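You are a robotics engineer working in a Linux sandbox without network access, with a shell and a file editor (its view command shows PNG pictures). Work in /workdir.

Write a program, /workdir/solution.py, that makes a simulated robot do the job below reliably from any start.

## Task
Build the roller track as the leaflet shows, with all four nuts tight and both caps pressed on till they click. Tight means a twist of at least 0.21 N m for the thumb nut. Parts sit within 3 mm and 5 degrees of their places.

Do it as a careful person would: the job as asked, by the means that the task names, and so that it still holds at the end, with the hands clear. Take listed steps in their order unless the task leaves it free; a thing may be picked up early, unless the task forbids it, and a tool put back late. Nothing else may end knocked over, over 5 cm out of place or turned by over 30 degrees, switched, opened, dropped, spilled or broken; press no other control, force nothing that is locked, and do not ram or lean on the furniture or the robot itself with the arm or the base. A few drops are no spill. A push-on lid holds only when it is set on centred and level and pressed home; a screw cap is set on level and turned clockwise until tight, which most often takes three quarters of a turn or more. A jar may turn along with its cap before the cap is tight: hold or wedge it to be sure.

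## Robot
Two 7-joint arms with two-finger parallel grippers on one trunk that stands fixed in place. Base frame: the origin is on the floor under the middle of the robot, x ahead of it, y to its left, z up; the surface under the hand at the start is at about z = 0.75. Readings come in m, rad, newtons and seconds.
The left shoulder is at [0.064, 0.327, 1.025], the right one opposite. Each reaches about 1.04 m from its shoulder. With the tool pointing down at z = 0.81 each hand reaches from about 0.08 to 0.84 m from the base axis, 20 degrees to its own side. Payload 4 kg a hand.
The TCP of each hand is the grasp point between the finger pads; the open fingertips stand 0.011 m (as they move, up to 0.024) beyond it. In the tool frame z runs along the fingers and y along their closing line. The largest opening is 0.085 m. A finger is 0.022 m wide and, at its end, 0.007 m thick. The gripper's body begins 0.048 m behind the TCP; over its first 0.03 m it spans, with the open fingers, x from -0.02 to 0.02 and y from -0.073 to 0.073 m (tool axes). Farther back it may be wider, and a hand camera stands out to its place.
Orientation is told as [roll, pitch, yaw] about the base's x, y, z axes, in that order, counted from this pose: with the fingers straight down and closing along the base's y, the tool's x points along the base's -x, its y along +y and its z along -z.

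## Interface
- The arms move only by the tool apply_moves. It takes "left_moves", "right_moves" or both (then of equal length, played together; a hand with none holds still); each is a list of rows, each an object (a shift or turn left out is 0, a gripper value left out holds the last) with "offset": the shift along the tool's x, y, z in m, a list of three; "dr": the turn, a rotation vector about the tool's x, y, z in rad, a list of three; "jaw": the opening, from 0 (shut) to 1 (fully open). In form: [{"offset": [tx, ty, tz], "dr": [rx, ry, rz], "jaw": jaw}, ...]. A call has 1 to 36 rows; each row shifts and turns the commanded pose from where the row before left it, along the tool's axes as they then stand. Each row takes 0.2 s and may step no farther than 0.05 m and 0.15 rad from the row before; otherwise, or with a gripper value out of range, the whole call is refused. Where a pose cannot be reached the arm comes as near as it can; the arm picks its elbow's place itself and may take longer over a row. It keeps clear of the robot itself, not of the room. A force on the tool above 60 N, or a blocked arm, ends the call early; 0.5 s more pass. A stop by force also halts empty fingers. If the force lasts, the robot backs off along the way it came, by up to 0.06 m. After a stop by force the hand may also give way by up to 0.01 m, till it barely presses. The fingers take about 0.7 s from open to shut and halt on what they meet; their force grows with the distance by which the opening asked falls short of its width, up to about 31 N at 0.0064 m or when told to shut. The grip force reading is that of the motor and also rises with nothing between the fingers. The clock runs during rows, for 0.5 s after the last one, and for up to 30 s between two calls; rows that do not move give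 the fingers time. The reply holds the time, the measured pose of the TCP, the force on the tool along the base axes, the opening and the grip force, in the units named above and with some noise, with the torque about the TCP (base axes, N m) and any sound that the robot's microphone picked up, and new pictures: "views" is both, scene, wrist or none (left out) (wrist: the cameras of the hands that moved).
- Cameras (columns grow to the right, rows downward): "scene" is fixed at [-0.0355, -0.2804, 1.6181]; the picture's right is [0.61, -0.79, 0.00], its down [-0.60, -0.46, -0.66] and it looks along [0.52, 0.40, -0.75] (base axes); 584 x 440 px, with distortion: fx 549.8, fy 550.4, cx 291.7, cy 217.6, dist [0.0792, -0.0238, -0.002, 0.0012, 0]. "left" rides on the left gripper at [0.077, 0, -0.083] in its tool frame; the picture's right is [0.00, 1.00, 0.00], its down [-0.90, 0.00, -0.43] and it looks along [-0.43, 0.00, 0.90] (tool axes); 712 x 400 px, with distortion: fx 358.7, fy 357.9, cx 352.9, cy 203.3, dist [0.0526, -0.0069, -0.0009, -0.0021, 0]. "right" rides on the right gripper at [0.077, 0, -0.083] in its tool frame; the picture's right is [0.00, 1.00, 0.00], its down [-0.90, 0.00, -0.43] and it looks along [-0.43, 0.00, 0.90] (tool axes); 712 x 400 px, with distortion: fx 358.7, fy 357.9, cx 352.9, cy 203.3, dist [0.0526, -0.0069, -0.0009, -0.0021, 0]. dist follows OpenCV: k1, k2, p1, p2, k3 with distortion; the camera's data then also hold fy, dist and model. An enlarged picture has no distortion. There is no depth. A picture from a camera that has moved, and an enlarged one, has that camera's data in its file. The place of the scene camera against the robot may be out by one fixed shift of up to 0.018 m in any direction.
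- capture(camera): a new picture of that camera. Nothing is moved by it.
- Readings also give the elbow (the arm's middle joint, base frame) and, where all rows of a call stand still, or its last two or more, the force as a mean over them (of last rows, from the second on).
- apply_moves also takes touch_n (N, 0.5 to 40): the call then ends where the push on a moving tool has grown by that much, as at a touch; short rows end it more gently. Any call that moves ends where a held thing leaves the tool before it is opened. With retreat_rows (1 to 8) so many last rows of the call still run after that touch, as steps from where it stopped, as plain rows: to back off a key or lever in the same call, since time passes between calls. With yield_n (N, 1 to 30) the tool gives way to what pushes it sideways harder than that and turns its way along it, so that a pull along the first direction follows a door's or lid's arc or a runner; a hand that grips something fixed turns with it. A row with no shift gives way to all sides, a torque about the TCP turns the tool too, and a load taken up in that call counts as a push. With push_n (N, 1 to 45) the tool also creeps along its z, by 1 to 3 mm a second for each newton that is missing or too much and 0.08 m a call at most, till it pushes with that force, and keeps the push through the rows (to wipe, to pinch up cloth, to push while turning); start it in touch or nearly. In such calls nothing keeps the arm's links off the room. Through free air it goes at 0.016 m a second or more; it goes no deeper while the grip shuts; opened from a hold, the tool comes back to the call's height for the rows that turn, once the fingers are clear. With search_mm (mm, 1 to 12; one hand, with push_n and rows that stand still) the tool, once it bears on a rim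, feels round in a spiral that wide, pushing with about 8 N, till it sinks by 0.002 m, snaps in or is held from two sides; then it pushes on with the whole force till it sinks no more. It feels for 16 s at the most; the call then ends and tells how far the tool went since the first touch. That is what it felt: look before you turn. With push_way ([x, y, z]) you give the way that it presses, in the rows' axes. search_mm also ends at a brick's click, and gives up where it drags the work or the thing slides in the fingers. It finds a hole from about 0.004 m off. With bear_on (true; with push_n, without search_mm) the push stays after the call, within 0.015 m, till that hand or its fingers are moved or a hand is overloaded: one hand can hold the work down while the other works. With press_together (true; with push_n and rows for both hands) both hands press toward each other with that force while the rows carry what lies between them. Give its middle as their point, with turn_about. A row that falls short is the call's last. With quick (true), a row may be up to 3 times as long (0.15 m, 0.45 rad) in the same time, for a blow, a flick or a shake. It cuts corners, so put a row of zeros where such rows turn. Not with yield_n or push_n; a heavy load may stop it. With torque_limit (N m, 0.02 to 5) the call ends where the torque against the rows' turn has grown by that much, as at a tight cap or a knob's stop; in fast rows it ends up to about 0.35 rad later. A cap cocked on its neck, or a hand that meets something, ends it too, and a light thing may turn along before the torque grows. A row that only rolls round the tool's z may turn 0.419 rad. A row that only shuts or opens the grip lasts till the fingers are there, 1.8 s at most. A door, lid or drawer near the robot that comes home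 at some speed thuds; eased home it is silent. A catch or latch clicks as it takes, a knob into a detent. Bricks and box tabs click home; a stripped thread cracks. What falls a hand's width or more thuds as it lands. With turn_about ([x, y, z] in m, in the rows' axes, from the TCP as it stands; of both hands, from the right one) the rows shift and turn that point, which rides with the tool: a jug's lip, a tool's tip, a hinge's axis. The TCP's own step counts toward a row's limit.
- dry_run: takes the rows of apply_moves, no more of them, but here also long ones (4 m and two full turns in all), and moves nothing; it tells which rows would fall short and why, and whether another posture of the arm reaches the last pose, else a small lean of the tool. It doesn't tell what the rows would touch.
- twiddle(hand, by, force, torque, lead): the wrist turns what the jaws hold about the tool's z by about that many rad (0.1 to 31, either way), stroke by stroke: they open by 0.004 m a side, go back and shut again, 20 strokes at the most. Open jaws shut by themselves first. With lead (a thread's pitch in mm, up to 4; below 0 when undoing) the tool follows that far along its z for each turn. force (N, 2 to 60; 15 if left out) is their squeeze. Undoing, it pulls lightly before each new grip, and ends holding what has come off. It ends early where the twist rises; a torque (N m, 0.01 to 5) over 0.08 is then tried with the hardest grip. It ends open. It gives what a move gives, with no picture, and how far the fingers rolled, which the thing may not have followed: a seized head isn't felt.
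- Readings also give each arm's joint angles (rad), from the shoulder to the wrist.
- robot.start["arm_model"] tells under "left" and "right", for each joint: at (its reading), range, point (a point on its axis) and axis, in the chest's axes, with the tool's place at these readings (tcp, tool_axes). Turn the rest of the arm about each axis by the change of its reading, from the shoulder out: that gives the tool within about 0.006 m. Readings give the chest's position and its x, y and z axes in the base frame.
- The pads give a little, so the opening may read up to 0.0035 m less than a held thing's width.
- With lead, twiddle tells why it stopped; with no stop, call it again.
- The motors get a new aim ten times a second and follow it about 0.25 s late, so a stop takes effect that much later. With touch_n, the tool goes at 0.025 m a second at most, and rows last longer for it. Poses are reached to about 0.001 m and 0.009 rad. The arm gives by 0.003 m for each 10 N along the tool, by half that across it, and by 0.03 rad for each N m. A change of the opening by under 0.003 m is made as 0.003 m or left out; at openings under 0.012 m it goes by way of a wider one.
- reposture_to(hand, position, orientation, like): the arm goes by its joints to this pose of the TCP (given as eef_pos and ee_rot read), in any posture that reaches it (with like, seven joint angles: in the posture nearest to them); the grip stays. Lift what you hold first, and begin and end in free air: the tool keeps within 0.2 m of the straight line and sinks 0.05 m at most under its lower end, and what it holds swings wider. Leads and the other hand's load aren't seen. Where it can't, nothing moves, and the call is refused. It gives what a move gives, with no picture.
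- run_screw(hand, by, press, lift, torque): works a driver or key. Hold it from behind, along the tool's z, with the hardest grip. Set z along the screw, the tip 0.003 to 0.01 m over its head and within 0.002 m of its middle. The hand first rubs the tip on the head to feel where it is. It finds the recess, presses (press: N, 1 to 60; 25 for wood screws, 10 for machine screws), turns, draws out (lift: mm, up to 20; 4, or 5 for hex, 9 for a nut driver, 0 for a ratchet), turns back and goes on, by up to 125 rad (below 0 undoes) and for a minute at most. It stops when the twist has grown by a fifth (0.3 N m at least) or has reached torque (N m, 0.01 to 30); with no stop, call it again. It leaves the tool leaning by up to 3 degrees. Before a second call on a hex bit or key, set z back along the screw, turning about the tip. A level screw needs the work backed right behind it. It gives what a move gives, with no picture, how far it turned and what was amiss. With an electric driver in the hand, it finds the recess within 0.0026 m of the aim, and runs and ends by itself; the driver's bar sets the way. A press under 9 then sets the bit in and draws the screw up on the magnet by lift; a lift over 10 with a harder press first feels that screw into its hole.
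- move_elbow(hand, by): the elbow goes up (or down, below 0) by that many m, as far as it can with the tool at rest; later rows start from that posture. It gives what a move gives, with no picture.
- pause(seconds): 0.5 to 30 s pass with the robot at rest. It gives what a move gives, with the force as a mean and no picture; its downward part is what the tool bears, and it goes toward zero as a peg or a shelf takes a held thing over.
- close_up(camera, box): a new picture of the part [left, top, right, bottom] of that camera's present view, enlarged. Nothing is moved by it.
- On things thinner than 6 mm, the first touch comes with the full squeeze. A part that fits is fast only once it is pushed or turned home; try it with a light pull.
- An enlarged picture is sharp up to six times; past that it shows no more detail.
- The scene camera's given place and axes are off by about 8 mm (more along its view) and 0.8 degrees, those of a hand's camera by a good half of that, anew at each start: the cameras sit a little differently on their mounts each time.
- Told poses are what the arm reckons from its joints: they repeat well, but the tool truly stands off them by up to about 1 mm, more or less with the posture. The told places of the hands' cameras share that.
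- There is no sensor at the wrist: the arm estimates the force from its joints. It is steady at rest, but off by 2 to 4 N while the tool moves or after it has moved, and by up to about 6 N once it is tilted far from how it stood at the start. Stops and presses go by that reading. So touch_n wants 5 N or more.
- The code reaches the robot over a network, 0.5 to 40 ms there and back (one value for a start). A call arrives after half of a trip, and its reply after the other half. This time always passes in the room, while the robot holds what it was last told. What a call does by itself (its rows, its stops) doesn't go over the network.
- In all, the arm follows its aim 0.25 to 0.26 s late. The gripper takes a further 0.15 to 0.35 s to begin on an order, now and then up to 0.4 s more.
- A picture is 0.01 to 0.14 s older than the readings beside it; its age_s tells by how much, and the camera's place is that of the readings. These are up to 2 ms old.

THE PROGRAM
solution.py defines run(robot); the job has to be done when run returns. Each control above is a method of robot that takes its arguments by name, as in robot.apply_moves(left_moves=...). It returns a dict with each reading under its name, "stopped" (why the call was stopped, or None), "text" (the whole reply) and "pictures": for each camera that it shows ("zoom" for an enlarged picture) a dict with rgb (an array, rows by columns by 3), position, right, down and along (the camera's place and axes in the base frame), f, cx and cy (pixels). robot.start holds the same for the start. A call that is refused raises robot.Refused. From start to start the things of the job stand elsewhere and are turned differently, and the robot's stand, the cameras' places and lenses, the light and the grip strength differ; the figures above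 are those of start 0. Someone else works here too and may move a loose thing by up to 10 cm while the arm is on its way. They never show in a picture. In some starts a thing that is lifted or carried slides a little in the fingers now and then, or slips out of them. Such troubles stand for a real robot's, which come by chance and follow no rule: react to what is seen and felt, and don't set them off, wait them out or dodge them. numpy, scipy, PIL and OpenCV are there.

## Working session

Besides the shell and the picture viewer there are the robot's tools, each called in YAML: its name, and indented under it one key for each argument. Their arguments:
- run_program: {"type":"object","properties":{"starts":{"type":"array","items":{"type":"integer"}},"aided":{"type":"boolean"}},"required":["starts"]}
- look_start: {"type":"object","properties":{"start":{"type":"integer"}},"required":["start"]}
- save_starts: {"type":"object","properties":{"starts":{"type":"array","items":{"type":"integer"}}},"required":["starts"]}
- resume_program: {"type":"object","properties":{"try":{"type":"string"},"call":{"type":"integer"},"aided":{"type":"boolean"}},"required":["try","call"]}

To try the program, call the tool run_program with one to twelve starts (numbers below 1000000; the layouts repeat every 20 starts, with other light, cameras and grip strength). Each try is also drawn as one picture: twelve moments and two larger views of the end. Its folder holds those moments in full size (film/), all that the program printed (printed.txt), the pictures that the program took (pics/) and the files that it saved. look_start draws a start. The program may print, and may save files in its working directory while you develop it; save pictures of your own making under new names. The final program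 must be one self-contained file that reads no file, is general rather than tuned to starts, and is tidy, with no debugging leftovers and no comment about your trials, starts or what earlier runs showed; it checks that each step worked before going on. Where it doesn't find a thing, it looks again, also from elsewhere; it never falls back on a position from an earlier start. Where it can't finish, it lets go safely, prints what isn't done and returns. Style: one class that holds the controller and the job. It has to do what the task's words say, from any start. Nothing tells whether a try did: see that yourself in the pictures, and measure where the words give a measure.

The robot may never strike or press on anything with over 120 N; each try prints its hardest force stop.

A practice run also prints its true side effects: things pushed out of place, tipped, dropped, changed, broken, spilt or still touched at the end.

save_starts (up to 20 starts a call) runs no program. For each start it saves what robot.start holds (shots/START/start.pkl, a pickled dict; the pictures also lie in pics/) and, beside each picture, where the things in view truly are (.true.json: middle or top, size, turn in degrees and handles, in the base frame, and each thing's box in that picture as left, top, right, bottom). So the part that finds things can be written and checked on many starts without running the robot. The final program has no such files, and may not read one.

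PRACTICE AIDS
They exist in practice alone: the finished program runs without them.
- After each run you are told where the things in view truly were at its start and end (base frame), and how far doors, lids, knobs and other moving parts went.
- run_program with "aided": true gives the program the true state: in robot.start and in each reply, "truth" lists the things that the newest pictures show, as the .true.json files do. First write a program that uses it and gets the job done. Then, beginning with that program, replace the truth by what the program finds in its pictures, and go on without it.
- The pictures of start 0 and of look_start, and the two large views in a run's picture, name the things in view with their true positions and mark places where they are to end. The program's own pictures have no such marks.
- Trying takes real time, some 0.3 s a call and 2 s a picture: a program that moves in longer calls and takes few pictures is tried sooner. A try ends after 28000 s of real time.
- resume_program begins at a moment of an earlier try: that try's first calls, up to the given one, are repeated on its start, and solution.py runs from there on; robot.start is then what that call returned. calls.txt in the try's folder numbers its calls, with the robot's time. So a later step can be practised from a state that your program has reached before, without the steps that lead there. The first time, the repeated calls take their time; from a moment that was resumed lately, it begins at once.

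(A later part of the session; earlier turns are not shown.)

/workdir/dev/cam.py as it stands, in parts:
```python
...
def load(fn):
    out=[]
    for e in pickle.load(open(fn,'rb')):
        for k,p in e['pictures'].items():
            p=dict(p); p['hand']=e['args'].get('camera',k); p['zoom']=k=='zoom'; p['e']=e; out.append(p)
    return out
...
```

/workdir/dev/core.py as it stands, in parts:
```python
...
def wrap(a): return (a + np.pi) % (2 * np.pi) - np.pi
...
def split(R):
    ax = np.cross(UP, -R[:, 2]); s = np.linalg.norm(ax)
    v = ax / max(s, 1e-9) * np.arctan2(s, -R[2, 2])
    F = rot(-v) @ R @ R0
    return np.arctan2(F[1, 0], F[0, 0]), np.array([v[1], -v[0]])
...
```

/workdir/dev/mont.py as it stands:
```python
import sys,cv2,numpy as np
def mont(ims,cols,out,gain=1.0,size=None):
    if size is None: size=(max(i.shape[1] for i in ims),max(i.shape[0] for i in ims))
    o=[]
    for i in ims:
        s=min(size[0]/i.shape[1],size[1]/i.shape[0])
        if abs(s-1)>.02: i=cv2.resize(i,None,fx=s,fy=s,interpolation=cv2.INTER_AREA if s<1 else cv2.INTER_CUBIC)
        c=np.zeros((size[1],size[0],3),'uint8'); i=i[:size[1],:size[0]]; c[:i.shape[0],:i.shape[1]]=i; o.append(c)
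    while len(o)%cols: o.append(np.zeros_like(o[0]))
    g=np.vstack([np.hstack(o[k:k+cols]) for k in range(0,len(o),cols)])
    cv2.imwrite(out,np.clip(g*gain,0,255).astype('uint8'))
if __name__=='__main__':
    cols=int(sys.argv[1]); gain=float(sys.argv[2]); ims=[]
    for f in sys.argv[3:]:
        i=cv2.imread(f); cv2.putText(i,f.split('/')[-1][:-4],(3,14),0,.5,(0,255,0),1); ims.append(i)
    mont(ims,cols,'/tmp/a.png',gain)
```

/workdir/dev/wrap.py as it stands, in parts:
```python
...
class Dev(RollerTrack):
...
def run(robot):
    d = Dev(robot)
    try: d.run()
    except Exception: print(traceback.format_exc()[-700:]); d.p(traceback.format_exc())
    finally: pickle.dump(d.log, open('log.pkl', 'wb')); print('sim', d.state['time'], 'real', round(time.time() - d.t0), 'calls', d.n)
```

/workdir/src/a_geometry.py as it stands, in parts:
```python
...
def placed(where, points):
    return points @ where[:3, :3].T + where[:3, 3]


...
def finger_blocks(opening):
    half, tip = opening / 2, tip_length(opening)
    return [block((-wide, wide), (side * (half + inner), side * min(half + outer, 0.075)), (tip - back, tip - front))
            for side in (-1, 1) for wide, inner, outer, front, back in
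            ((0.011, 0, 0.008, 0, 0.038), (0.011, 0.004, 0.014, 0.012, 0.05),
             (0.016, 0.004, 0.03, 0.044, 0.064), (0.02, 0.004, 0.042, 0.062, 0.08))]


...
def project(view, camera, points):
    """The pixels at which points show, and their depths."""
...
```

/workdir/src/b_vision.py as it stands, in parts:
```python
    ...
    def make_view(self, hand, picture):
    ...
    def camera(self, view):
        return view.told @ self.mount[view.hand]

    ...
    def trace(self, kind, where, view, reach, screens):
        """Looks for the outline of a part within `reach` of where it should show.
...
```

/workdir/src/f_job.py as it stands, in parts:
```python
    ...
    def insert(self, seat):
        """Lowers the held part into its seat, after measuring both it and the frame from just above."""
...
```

```bash
cd /workdir && cat src/f_job.py dev/wrap.py dev/vt.py
```

```text
    # ------------------------------------------------------------ handling parts

    def approach(self, part, seat):
        """Brings a hand over a loose part, and looks and plans again until the plan fits what it sees."""
        for looks in range(5):
            plan = self.plan(part, [self.frame.pose @ seat])
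            final = plan is not None
            plan = plan or self.plan_turnover(part)
            plan.final, hand = final, plan.hand
            over = self.within_reach(hand, self.backed_off(plan.tool, HOVER))
            error = inv(self.tool(hand)) @ over
            if looks and hand not in self.parked and norm(error[:3, 3]) < 0.012 and norm(turn_of(error)) < 0.3:
                return plan
            self.travel(hand, over, jaw=plan.width + 0.03)
            part.views = part.views[-3:] + [self.look(hand, part)]
            if self.identify(part).last_support < 0.45:
                raise RuntimeError(f'the {part.kind.name} is not where it was')
        raise RuntimeError(f'the {part.kind.name} looks different each time')

    @staticmethod
    def backed_off(tool, distance):
        """A tool pose drawn upward in the plane of the finger pads."""
        return nudged(tool, distance * unit(UP - tool[2, 1] * tool[:3, 1]))

    def pick_up(self, plan):
        hand, name = plan.hand, plan.part.kind.name
        self.glide(hand, self.backed_off(plan.tool, 0.028), step=0.02, jaw=plan.width + 0.011)
        if self.move(hand, plan.tool, step=0.005, touch_n=7) and norm((self.tool(hand) - plan.tool)[:3, 3]) > 0.003:
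            raise RuntimeError(f'the fingers met something above the {name}')
        before = self.tool(hand)
        self.set_jaws(hand, 0)
        if abs(self.opening(hand) - plan.width + 0.0005) > 0.003:
            raise RuntimeError(f'the fingers did not close on the {name} as they should')
        tool = self.tool(hand)
        plan.grip[:3, 3] += (inv(tool) @ plan.tool)[:3, 3] * [1, 0, 1]
        plan.grip = nudged(plan.grip, turn=turn_of(inv(tool) @ plan.tool) * Y)
        self.held = plan
        self.parts.remove(plan.part)
        self.glide(hand, self.backed_off(tool, 0.02), step=0.01)

    def measure_in_hand(self):
        """Finds where the held part is now: it may have slid in the fingers."""
        plan = self.held
        tool, part = self.tool(plan.hand), plan.part
        if abs(self.opening(plan.hand) - plan.width + 0.0005) > 0.003:
            raise RuntimeError(f'the {part.kind.name} has slipped')
        part.pose = tool @ plan.grip
        view = self.look(plan.hand, part)
        for slide, swing in ((0.001, 0.02), (0.006, 0.2)):
            fit = self.fit(part.kind, part.pose, [view], [slide, 0.0007, slide, 0.01, swing, 0.01], 2 * slide,
                           axes=tool[:3, :3])
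            if fit.support > 0.65:
                break
        if fit.support < 0.45:
            raise RuntimeError(f'the {part.kind.name} does not sit in the fingers as it should')
        plan.grip = inv(tool) @ fit.pose

    def let_go(self):
        """Opens the fingers a little, and draws the hand up."""
        plan, self.held = self.held, None
        plan.part.pose, plan.part.views = self.tool(plan.hand) @ plan.grip, []
        self.parts.append(plan.part)
        self.set_jaws(plan.hand, plan.width + 0.011)
        self.glide(plan.hand, self.backed_off(self.tool(plan.hand), 0.025), step=0.013)
        self.glide(plan.hand, self.within_reach(plan.hand, raised(self.tool(plan.hand), 0.05)), jaw=0.06)

    def lay_down(self, where):
        """Sets the held part down at a pose on the table, feeling for the surface."""
        hand = self.held.hand
        target = where @ inv(self.held.grip)
        self.travel(hand, raised(target, 0.02))
        self.move(hand, raised(target, -0.012), step=0.002, touch_n=5)
        self.let_go()

    def insert(self, seat):
        """Lowers the held part into its seat, after measuring both it and the frame from just above."""
        plan = self.held
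        hand, kind = plan.hand, plan.part.kind
        twin = min(kind.twins, key=lambda each: norm(self.frame.pose @ seat @ each - plan.goal))

        def aim(height):
            return raised(self.frame.pose @ seat @ twin @ inv(plan.grip), height)

        for attempt in range(4):
            self.travel(hand, aim(kind.entry + 0.012))
            self.measure_in_hand()
            plan.part.pose = self.tool(hand) @ plan.grip
            self.track_frame(self.look(hand))
            self.move(hand, aim(kind.entry + 0.005), aim(-0.003), step=0.004, touch_n=7)
            gap = (self.tool(hand) - aim(0))[2, 3]
            if gap < 0.0025:
                return self.let_go()
        raise RuntimeError(f'the {kind.name} does not go into its seat')

    def confirm(self, part, hand, seat):
        """Checks by sight that a part sits in its seat, and counts it as part of the work from then on."""
        view = self.look(hand)
        self.track_frame(view)
        part.pose, part.views = self.frame.pose @ seat, [view]
        fit = self.fit(part.kind, part.pose, [self.look(hand, part)], [0.002] * 3 + [0.03] * 3, 0.004, self.solids_near(part))
        error = inv(part.pose) @ fit.pose
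        if fit.support < 0.45 or norm(error[:3, 3]) > 0.003 or norm(turn_of(error)) > 0.06:
            raise RuntimeError(f'the {part.kind.name} is not in its seat')
        part.seat = seat

    def fit_part(self, kind, seat):
        """Fetches the nearest loose part of a kind, turning it over first if need be, and seats it."""
        for _ in range(4):
            loose = [part for part in self.parts if part.kind is kind and part.seat is None]
            if not loose:
                raise RuntimeError(f'no loose {kind.name} is in sight')
            part = min(loose, key=lambda each: each.pose[0, 3] - 10 * each.pose[2, 3] * (each.pose[2, 3] > self.surface + 0.025))
            plan = self.approach(part, seat)
            self.pick_up(plan)
            if plan.final:
                self.insert(seat)
                return self.confirm(part, plan.hand, seat)
            self.lay_down(plan.goal)
            part.views = [self.look(plan.hand, part)]
            self.identify(part)
        raise RuntimeError(f'the {kind.name} could not be turned the right way up')

    def upright_grip(self, point):
        """The hand and the upright tool pose that reach a point most easily, and how hard that is."""
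        tools = np.array([tool_pose(point, yaw) for yaw in np.arange(24) * np.pi / 12])
        costs = {hand: self.strain(hand, tools, 0.02) + 0.3 * (1 + tools[:, 0, 0]) + 0.1 * (hand in self.parked) for hand in SIDE}
        hand = min(costs, key=lambda each: costs[each].min())
        return hand, tools[np.argmin(costs[hand])], costs[hand].min()

    def screw_down(self, nut):
        """Turns a nut that sits on its stud down until it is tight."""
        def grip():
            return nut.pose[:3, 3] + (NUT.waist - NUT.bite + tip_length(0.028)) * UP

        hand, tool, _ = self.upright_grip(grip())
        self.travel(hand, raised(tool, 0.03), jaw=0.045)
        self.track_frame(self.look(hand))
        tool[:3, 3] = grip()
        self.move(hand, tool, step=0.005, touch_n=7)
        for _ in range(8):
            reply = self.call('twiddle', hand=hand, by=20, lead=1.0, torque=TIGHT)
            if 'rose to the torque' in reply['text']:
                break
        else:
            raise RuntimeError('the nut does not get tight')
        self.glide(hand, raised(self.tool(hand), 0.04))

    def press_home(self, cap):
        """Presses a cap that sits on its peg with the closed fingertips until it clicks."""
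        def above(height):
            return cap.pose[:3, 3] + (0.008 + tip_length(0) + height) * UP

        hand, tool, _ = self.upright_grip(above(0))
        self.travel(hand, raised(tool, 0.02), jaw=0)
        tool[:3, 3] = above(0.003)
        self.glide(hand, tool, step=0.01)
        for force in (20, 30, 40, 45):
            reply = self.call('apply_moves', **{hand + '_moves': [{}] * 8}, push_n=force)
            if 'snap' in reply['text']:
                break
        else:
            raise RuntimeError('the cap did not click')
        self.glide(hand, raised(self.tool(hand), 0.05), jaw=0.06)

    def run(self):
        self.on_tool = {hand: inv(self.tool(hand)) @ self.make_view(hand, self.state['pictures'][hand]).told for hand in SIDE}
        for hand in SIDE:
            self.park(hand)
        self.survey()
        self.back_edge = self.frame.pose[0, 3] + 0.11
        for kind in LEAFLET_ORDER:
            for seat in kind.seats:
                self.fit_part(kind, seat)
            for part in [part for part in self.parts if part.kind is kind]:
                if kind is NUT:
                    self.screw_down(part)
                if kind is CAP:
                    self.press_home(part)
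        for hand in SIDE:
            self.park(hand)


def run(robot):
    RollerTrack(robot).run()


# ======================= development wrapper (not part of the final program)
import pickle, time, traceback
np.set_printoptions(precision=4, suppress=True, linewidth=200)
NAMES = {'frame': 'track frame', 'roller': 'steel roller', 'cap': 'peg cap'}
class Dev(RollerTrack):
    def __init__(s, robot):
        s.log = []; s.n = 0; s.f = open('trace.txt', 'w', buffering=1); s.truth = robot.start.get('truth'); s.t0 = time.time()
        super().__init__(robot)
    def p(s, *a): print(f'#{s.n} t{s.state["time"]:.0f}', *a, file=s.f)
    def call(s, control, **k):
        s.n += 1; r = super().call(control, **k)
        if r.get('truth'): s.truth = r['truth']
        if r.get('pictures'):
            s.log.append({**{a: b for a, b in s.state.items() if a not in ('pictures', 'arm_model')}, 'truth': r.get('truth'), 'pictures': r['pictures'], 'call': control, 'args': k, 'n': s.n})
        else:
            h = k.get('hand') or [a for a in SIDE if a + '_moves' in k][0] if control != 'pause' else 'right'; L = s.state
            extra = ' | '.join(l for l in r['text'].split('\n') if not l.startswith(('left_', 'right_', 'time', 'chest')) and 'joints allow' not in l)
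            s.p('   ', control[:5], h[0], np.array(L[h + '_eef_pos']), np.round(L[h + '_ee_rot'], 2), 'F', L[h + '_force'], 'Mz', L[h + '_moment'][2], 'w', L[h + '_width'], 'q', np.round(L[h + '_joint angles'], 1), extra[:260])
        return r
    def err(s, kind, T):
        ts = [t for t in s.truth or [] if t['name'] == NAMES.get(kind.name, kind.name)]
        if not ts: return ''
        c = T[:3, 3] + (0.0395 * UP if kind is FRAME else 0); t = min(ts, key=lambda t: norm(np.array(t['centre']) - c))
        return f'err {np.round((c - t["centre"]) * 1e3, 1)} true yaw {t["yaw"]} tilt {t["tilt"]}'
    def desc(s, kind, T): return f'{kind.name} {T[:3, 3]} z{np.round(T[:3, 2], 2)} x{np.round(T[:2, 0], 3)} {s.err(kind, T)}'
    def fit(s, *a, **k):
        s.lastfit = super().fit(*a, **k); return s.lastfit
    def calibrate(s, h):
        super().calibrate(h); s.p('calib', h, np.round(s.mount[h][:3, 3] * 1e3, 1), np.round(turn_of(s.mount[h]) * 1e3, 1), 'sup %.2f' % s.lastfit.support, s.desc(FRAME, s.frame.pose))
    def survey(s):
        super().survey(); s.p('survey', s.desc(FRAME, s.frame.pose), [(k.name, sum(p.kind is k for p in s.parts)) for k in LEAFLET_ORDER]); s.dump()
    def identify(s, part):
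        r = super().identify(part); s.p('identify', 'sup %.2f last %.2f' % (r.support, r.last_support), s.desc(part.kind, part.pose)); return r
    def track_frame(s, view, *a):
        b = s.frame.pose.copy(); super().track_frame(view, *a)
        s.p('track', 'sup %.2f' % s.lastfit.support, np.round((s.frame.pose - b)[:3, 3] * 1e3, 1), 'yaw %.1f' % (turn_of(s.frame.pose)[2] * 1e3), s.err(FRAME, s.frame.pose))
    def plan(s, part, *a, **k):
        t = time.time(); r = super().plan(part, *a, **k)
        s.p('plan', part.kind.name, k, '%.1fs' % (time.time() - t), r and (r.hand, round(float(r.cost), 2), 'pick', np.round(np.degrees(np.hstack(yaw_and_lean(r.tool, 0))[:3])), 'place', np.round(np.degrees(np.hstack(yaw_and_lean(r.goal @ inv(r.grip), 0))[:3])), 'grip', np.round(r.grip[:3, 3] * 1e3, 1))); return r
    def measure_in_hand(s):
        b = s.held.grip.copy()
        try: super().measure_in_hand()
        finally:
            g = s.held.grip; s.p('inhand', 'sup %.2f' % s.lastfit.support, np.round((g - b)[:3, 3] * 1e3, 1), np.round(turn_of(g @ inv(b)) * 1e3), s.desc(s.held.part.kind, s.tool(s.held.hand) @ g))
    def confirm(s, part, hand, seat, *a, **k):
        try: return super().confirm(part, hand, seat, *a, **k)
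        finally: s.p('confirm', 'sup %.2f' % s.lastfit.support, np.round((s.lastfit.pose - s.frame.pose @ seat)[:3, 3] * 1e3, 1), s.desc(part.kind, s.lastfit.pose)); s.dump()
    def dump(s):
        pickle.dump({k: v for k, v in s.__dict__.items() if k in KEEP}, open(f'state{s.n}.pkl', 'wb')) if False else None
def run(robot):
    d = Dev(robot)
    try: d.run()
    except Exception: print(traceback.format_exc()[-700:]); d.p(traceback.format_exc())
    finally: pickle.dump(d.log, open('log.pkl', 'wb')); print('sim', d.state['time'], 'real', round(time.time() - d.t0), 'calls', d.n)
# offline vision harness
import sys,pickle,time,json; sys.path.insert(0,'/workdir/dev')
from mont import mont
src=open('/workdir/src/a_geometry.py').read()+'''
CELL=0.003
class V:
    def __init__(s):
        s.mount={h:np.eye(4) for h in SIDE}; s.gain={}; s.parts=[]
        s.grid=np.dstack(np.meshgrid(np.arange(.2,.95,CELL),np.arange(-.6,.6,CELL),indexing='ij'))
    def known(s): return s.parts
    def tool(s,h):
        T=np.eye(4); T[:3,:3]=Rotation.from_euler('xyz',s.state[h+'_ee_rot']).as_matrix(); T[:3,3]=s.state[h+'_eef_pos']; return T@FINGERS_DOWN
    def opening(s,h): return s.state[h+'_width']
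'''+open('/workdir/src/b_vision.py').read()
exec(src)
np.set_printoptions(precision=4,suppress=True,linewidth=200)
def loadv(v,fn):
    out=[]
    for e in pickle.load(open(fn,'rb')):
        for k,p in e['pictures'].items():
            h=e['args'].get('camera',k)
            if h=='scene': continue
            v.state=e; w=v.make_view(h,p); w.truth=e.get('truth'); w.zoom=k=='zoom'; w.opening=e[h+'_width']; out.append(w)
    return out
def draw(v,view,items,gain=1.7,reach=.001,fingers=False,screens=[]):
    im=np.clip(view.rgb[...,::-1]*gain,0,255).astype('uint8').copy(); cam=v.camera(view)
    for kind,T in items:
        t=v.trace(kind,T,view,reach,screens)
        for r in t:
            u=project(view,cam,r[:3])[0]; ok=abs(r[7])<.0004+r[6]
            cv2.circle(im,(int(u[0]*8),int(u[1]*8)),8,(0,255,0) if ok else (0,0,255),-1,cv2.LINE_AA,3)
    if fingers:
        for b in finger_blocks(view.opening):
            c=project(view,cam,placed(view.tool,b.corners))[0]; cv2.polylines(im,[cv2.convexHull(np.clip(c,-2000,2000).astype('i4'))],True,(255,0,255),1)
    return im
```

View /workdir/start0/pics/000_scene.png

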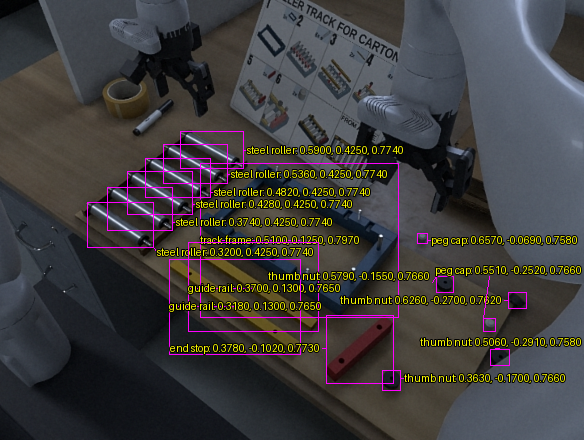

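```bash
cd /workdir && ls runs runs/009_start8 shots/0 && cat dev/mont.py && python3 -c "
import json
d=json.load(open('shots/0/pics/'+[f for f in __import__('os').listdir('shots/0/pics') if 'scene.true' in f][0]))
print(type(d)); 
for t in (d if isinstance(d,list) else d.get('things',d)): print(t)
" | cut -c1-260; cat /tmp/t5.py
```

```text
runs:
002_start2
003_start4
004_start0
005_start0
006_start0
007_start0
008_start13
008_start8
009_start10
009_start11
009_start17
009_start8

runs/009_start8:
calls.txt
film
film.png
log.pkl
pics
printed.txt
solution.py
trace.txt

shots/0:
pics
start.pkl
import sys,cv2,numpy as np
def mont(ims,cols,out,gain=1.0,size=None):
    if size is None: size=(max(i.shape[1] for i in ims),max(i.shape[0] for i in ims))
    o=[]
    for i in ims:
        s=min(size[0]/i.shape[1],size[1]/i.shape[0])
        if abs(s-1)>.02: i=cv2.resize(i,None,fx=s,fy=s,interpolation=cv2.INTER_AREA if s<1 else cv2.INTER_CUBIC)
        c=np.zeros((size[1],size[0],3),'uint8'); i=i[:size[1],:size[0]]; c[:i.shape[0],:i.shape[1]]=i; o.append(c)
    while len(o)%cols: o.append(np.zeros_like(o[0]))
    g=np.vstack([np.hstack(o[k:k+cols]) for k in range(0,len(o),cols)])
    cv2.imwrite(out,np.clip(g*gain,0,255).astype('uint8'))
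if __name__=='__main__':
    cols=int(sys.argv[1]); gain=float(sys.argv[2]); ims=[]
    for f in sys.argv[3:]:
        i=cv2.imread(f); cv2.putText(i,f.split('/')[-1][:-4],(3,14),0,.5,(0,255,0),1); ims.append(i)
    mont(ims,cols,'/tmp/a.png',gain)
<class 'dict'>
{'name': 'track frame', 'centre': [0.51, 0.125, 0.797], 'size': [0.33, 0.194, 0.079], 'yaw': -90.0, 'tilt': 0, 'foot_top_z': [0.758, 0.837], 'box': [200, 163, 398, 317]}
{'name': 'steel roller', 'centre': [0.32, 0.425, 0.774], 'size': [0.025, 0.025, 0.184], 'yaw': 0.0, 'tilt': 90, 'foot_top_z': [0.762, 0.786], 'box': [87, 202, 153, 247]}
{'name': 'steel roller', 'centre': [0.374, 0.425, 0.774], 'size': [0.025, 0.025, 0.184], 'yaw': 0.0, 'tilt': 90, 'foot_top_z': [0.762, 0.786], 'box': [107, 187, 172, 230]}
{'name': 'steel roller', 'centre': [0.428, 0.425, 0.774], 'size': [0.025, 0.025, 0.184], 'yaw': 0.0, 'tilt': 90, 'foot_top_z': [0.762, 0.786], 'box': [127, 171, 192, 214]}
{'name': 'steel roller', 'centre': [0.482, 0.425, 0.774], 'size': [0.025, 0.025, 0.184], 'yaw': 0.0, 'tilt': 90, 'foot_top_z': [0.762, 0.786], 'box': [145, 158, 210, 197]}
{'name': 'steel roller', 'centre': [0.536, 0.425, 0.774], 'size': [0.025, 0.025, 0.184], 'yaw': 0.0, 'tilt': 90, 'foot_top_z': [0.762, 0.786], 'box': [163, 144, 227, 183]}
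{'name': 'steel roller', 'centre': [0.59, 0.425, 0.774], 'size': [0.025, 0.025, 0.184], 'yaw': 0.0, 'tilt': 90, 'foot_top_z': [0.762, 0.786], 'box': [180, 131, 243, 168]}
{'name': 'guide rail', 'centre': [0.37, 0.13, 0.765], 'size': [0.29, 0.019, 0.014], 'yaw': -90.0, 'tilt': 0, 'foot_top_z': [0.758, 0.772], 'box': [188, 242, 318, 331]}
{'name': 'guide rail', 'centre': [0.318, 0.13, 0.765], 'size': [0.29, 0.019, 0.014], 'yaw': -90.0, 'tilt': 0, 'foot_top_z': [0.758, 0.772], 'box': [169, 259, 300, 354]}
{'name': 'end stop', 'centre': [0.378, -0.102, 0.773], 'size': [0.02, 0.136, 0.03], 'yaw': -101.0, 'tilt': 0, 'foot_top_z': [0.758, 0.788], 'box': [326, 315, 393, 383]}
{'name': 'thumb nut', 'centre': [0.363, -0.17, 0.766], 'size': [0.028, 0.027, 0.016], 'yaw': 109.0, 'tilt': 0, 'foot_top_z': [0.758, 0.774], 'box': [382, 370, 400, 390]}
{'name': 'thumb nut', 'centre': [0.626, -0.27, 0.762], 'size': [0.028, 0.027, 0.016], 'yaw': -45.0, 'tilt': 48, 'foot_top_z': [0.744, 0.78], 'box': [508, 292, 526, 308]}
{'name': 'peg cap', 'centre': [0.657, -0.069, 0.758], 'size': [0.016, 0.016, 0.016], 'yaw': 140.0, 'tilt': 0, 'foot_top_z': [0.75, 0.766], 'box': [417, 233, 427, 243]}
{'name': 'thumb nut', 'centre': [0.579, -0.155, 0.766], 'size': [0.028, 0.027, 0.016], 'yaw': 29.0, 'tilt': 0, 'foot_top_z': [0.758, 0.774], 'box': [436, 276, 453, 292]}
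{'name': 'thumb nut', 'centre': [0.506, -0.291, 0.758], 'size': [0.028, 0.027, 0.016], 'yaw': 33.0, 'tilt': 0, 'foot_top_z': [0.75, 0.766], 'box': [490, 349, 509, 365]}
{'name': 'peg cap', 'centre': [0.551, -0.252, 0.766], 'size': [0.016, 0.016, 0.016], 'yaw': 159.0, 'tilt': 0, 'foot_top_z': [0.758, 0.774], 'box': [483, 318, 495, 331]}
import sys,pickle,json,time; sys.path.insert(0,'/workdir'); import os; os.chdir('/tmp')
from solution import *
for s in (0,):
    st=pickle.load(open(f'/workdir/shots/{s}/start.pkl','rb')); d=Dev(Record(start=st)); d.f=sys.stdout
    print(d.shoulder,d.upper_arm,d.forearm,d.hand_length)
    for h in SIDE:
        a=d.posture(h,d.tool(h)); print(h,a.bend,SIDE[h]*(np.pi-a.twist),st[h+'_joint angles'][5:])
    th=json.load(open(f'/workdir/shots/{s}/pics/000_scene.true.json'))['things']; K={'steel roller':ROLLER,'guide rail':RAIL,'thumb nut':NUT,'end stop':STOP,'peg cap':CAP}
    d.surface=.758; d.parked=set(SIDE)
    for t in th:
        if t['name']=='track frame': d.move_frame(pose((*t['centre'][:2],.758))); d.back_edge=t['centre'][0]+.11
        else:
            k=K[t['name']]; yaw=np.radians(t['yaw']+(90 if k in(ROLLER,STOP) else 0)); d.parts.append(Record(kind=k,seat=None,pose=pose(t['centre'],yaw*UP)@pose(turn=turn_of(k.rests[0]))))
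    for k in LEAFLET_ORDER:
        for seat,p in zip(k.seats,sorted([p for p in d.parts if p.kind is k],key=lambda p:p.pose[0,3])):
            if k is RAIL:
                H=d.relief(p); H=H,cv2.dilate(H,np.ones((5,5))); T=tool_pose(p.pose[:3,3]+.0194*UP,1.57); F=filling(finger_blocks(.03),.004); print(p.pose[:3,3],d.needed_lift(T,F,H)); t=placed(T,F); e=H[0][d.cells(t)]-t[:,2]; print(t[e.argmax()],e.max())
            d.plan(p,[d.frame.pose@seat]); p.seat=seat; p.pose=d.frame.pose@seat
```

```bash
cd /workdir && cat > dev/off.py <<'EOF'
# offline harness with the real class: exec(open('/workdir/dev/off.py').read())
import sys,pickle,time,json,os,glob; sys.path.insert(0,'/workdir/dev')
from mont import mont
_p=sorted(glob.glob('/workdir/src/*.py'))
exec(''.join(open(f).read() for f in _p)+open('/workdir/dev/wrap.py').read())
def offline(run):
    s=int(run.split('start')[1].split('_')[0]); st=pickle.load(open(f'/workdir/shots/{s%20}/start.pkl','rb'))
    cwd=os.getcwd(); os.chdir('/tmp'); d=Dev(Record(start=st)); os.chdir(cwd); d.f=sys.stdout
    d.things=json.load(open(f'/workdir/shots/{s%20}/pics/000_scene.true.json'))['things']; d.truth=d.things
    out=[]
    for e in pickle.load(open(f'/workdir/runs/{run}/log.pkl','rb')):
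        for k,p in e['pictures'].items():
            h=e['args'].get('camera',k)
            if h=='scene': continue
            d.state=e; w=d.make_view(h,p); w.truth=e.get('truth'); w.zoom=k=='zoom'; w.opening=e[h+'_width']; w.n=e['n']; w.state=e; out.append(w)
    return d,out
def draw(v,view,items,gain=None,reach=.001,fingers=False,screens=[]):
    gain=gain or 130/np.median(view.rgb)
    im=np.clip(view.rgb[...,::-1]*gain,0,255).astype('uint8').copy(); cam=v.camera(view)
    for kind,T in items:
        t=v.trace(kind,T,view,reach,screens)
        for r in t:
            u=project(view,cam,r[:3])[0]; ok=abs(r[7])<.0004+r[6]
            cv2.circle(im,(int(u[0]*8),int(u[1]*8)),8,(0,255,0) if ok else (0,0,255),-1,cv2.LINE_AA,3)
    if fingers:
        for b in finger_blocks(view.opening):
            c=project(view,cam,placed(view.tool,b.corners))[0]; cv2.polylines(im,[cv2.convexHull(np.clip(c,-2000,2000).astype('i4'))],True,(255,0,255),1)
    return im
EOF
cat > /tmp/t6.py <<'EOF'
exec(open('/workdir/dev/off.py').read())
d,V=offline('009_start17'); print(len(V))
mont([draw(d,v,[]) for v in V[:16]],4,'/tmp/a.png',size=(480,270))
EOF
python3 /tmp/t6.py; grep -v '^#[0-9]* t[0-9]*     ' runs/009_start17/trace.txt | cut -c1-200 | head -40
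```

```text
16
#18 t24 calib left [-1.5 -5.2 -3.9] [ 3.3 -8.2 -3.1] sup 0.85 frame [0.5585 0.0233 0.7556] z[0. 0. 1.] x[1.    0.002] err [-1.5 -1.7 -1.9] true yaw -90.0 tilt 0
#36 t52 calib right [  2.4   2.7 -11.2] [-7.3 -0.7  1.2] sup 0.68 frame [0.5602 0.0272 0.7574] z[0. 0. 1.] x[-1.     0.002] err [ 0.2  2.2 -0.1] true yaw -90.0 tilt 0
#36 t52 identify sup 0.63 last 0.58 roller [0.4753 0.3254 0.7683] z[0.01 1.   0.03] x[0.    0.031] err [-2.7  0.4 -5.7] true yaw 0.0 tilt 90
#36 t52 identify sup 0.59 last 0.45 roller [0.3674 0.3291 0.7653] z[0.01 1.   0.  ] x[0. 0.] err [-2.6  4.1 -8.7] true yaw 0.0 tilt 90
#36 t52 identify sup 0.64 last 0.48 roller [0.4218 0.3223 0.7709] z[-0.  1.  0.] x[-0.  0.] err [-2.2 -2.7 -3.1] true yaw 0.0 tilt 90
#36 t52 identify sup 0.66 last 0.69 roller [0.5853 0.329  0.7603] z[ 0.    1.   -0.02] x[-0.    -0.019] err [ -0.7   4.  -13.7] true yaw 0.0 tilt 90
#36 t52 identify sup 0.66 last 0.74 roller [0.6419 0.331  0.7566] z[ 0.    1.   -0.03] x[-0.    -0.031] err [  1.9   6.  -17.4] true yaw 0.0 tilt 90
#36 t52 identify sup 0.65 last 0.56 roller [0.5301 0.3246 0.7687] z[-0.    1.    0.02] x[-0.     0.018] err [-1.9 -0.4 -5.3] true yaw 0.0 tilt 90
#36 t52 identify sup 0.74 last 0.70 guide rail [0.4201 0.0285 0.7656] z[0.   0.01 1.  ] x[0.002 1.   ] err [ 0.1 -1.5  0.6] true yaw -90.0 tilt 0
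#36 t52 identify sup 0.84 last 0.95 guide rail [0.3666 0.0286 0.7629] z[-0.  0.  1.] x[-0.002  1.   ] err [-1.4 -1.4 -2.1] true yaw -90.0 tilt 0
#36 t52 identify sup 0.88 last 0.82 thumb nut [ 0.6852 -0.3784  0.7576] z[0. 0. 1.] x[1. 0.] err [-0.8 -0.4 -0.4] true yaw 65.0 tilt 0
#36 t52 identify sup 0.90 last 0.81 thumb nut [ 0.7087 -0.2125  0.755 ] z[0. 0. 1.] x[1. 0.] err [ 0.7 -2.5 -3. ] true yaw -29.0 tilt 0
#36 t52 identify sup 0.95 last 0.90 thumb nut [ 0.3714 -0.3576  0.7656] z[0. 0. 1.] x[1. 0.] err [-0.6 -0.6 -0.4] true yaw -4.0 tilt 0
#36 t52 identify sup 0.80 last 0.74 thumb nut [ 0.6897 -0.1386  0.7551] z[0. 0. 1.] x[1. 0.] err [ 0.7 -1.6 -2.9] true yaw -38.0 tilt 0
#36 t52 identify sup 0.95 last 0.88 end stop [ 0.3954 -0.2096  0.772 ] z[-0.  0.  1.] x[-0.992  0.126] err [-0.6 -1.6 -1. ] true yaw -97.0 tilt 0
#36 t52 identify sup 0.71 last 0.65 cap [0.604  0.5155 0.7614] z[-0.9  -0.35  0.24] x[-0.228 -0.089] err [ 65.  729.5  -4.6] true yaw 111.0 tilt 0
#36 t52 identify sup 0.66 last 0.61 cap [0.6646 0.5285 0.7559] z[ 0.08 -0.97  0.23] x[ 0.019 -0.224] err [125.6 742.5 -10.1] true yaw 111.0 tilt 0
#36 t52 survey frame [0.5587 0.0232 0.7555] z[-0.  0.  1.] x[1.    0.003] err [-1.3 -1.8 -2. ] true yaw -90.0 tilt 0 [('roller', 6), ('guide rail', 2), ('thumb nut', 4), ('end stop', 1), ('cap', 2)]
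#36 t52 plan roller {} 0.1s None
#36 t52 plan roller {'final': False} 0.2s None
#36 t52 plan roller {'final': False} 0.2s None
#36 t52 plan roller {'final': False} 0.2s None
#36 t52 Traceback (most recent call last):
  File "solution.py", line 1042, in run
    try: d.run()
         ~~~~~^^
  File "solution.py", line 977, in run
    self.fit_part(kind, seat)
    ~~~~~~~~~~~~~^^^^^^^^^^^^
  File "solution.py", line 917, in fit_part
    plan = self.approach(part, seat)
  File "solution.py", line 812, in approach
    plan = plan or self.plan_turnover(part)
                   ~~~~~~~~~~~~~~~~~~^^^^^^
  File "solution.py", line 803, in plan_turnover
    raise RuntimeError(f'there is no way to grip the {part.kind.name} as it lies')
RuntimeError: there is no way to grip the roller as it lies
```

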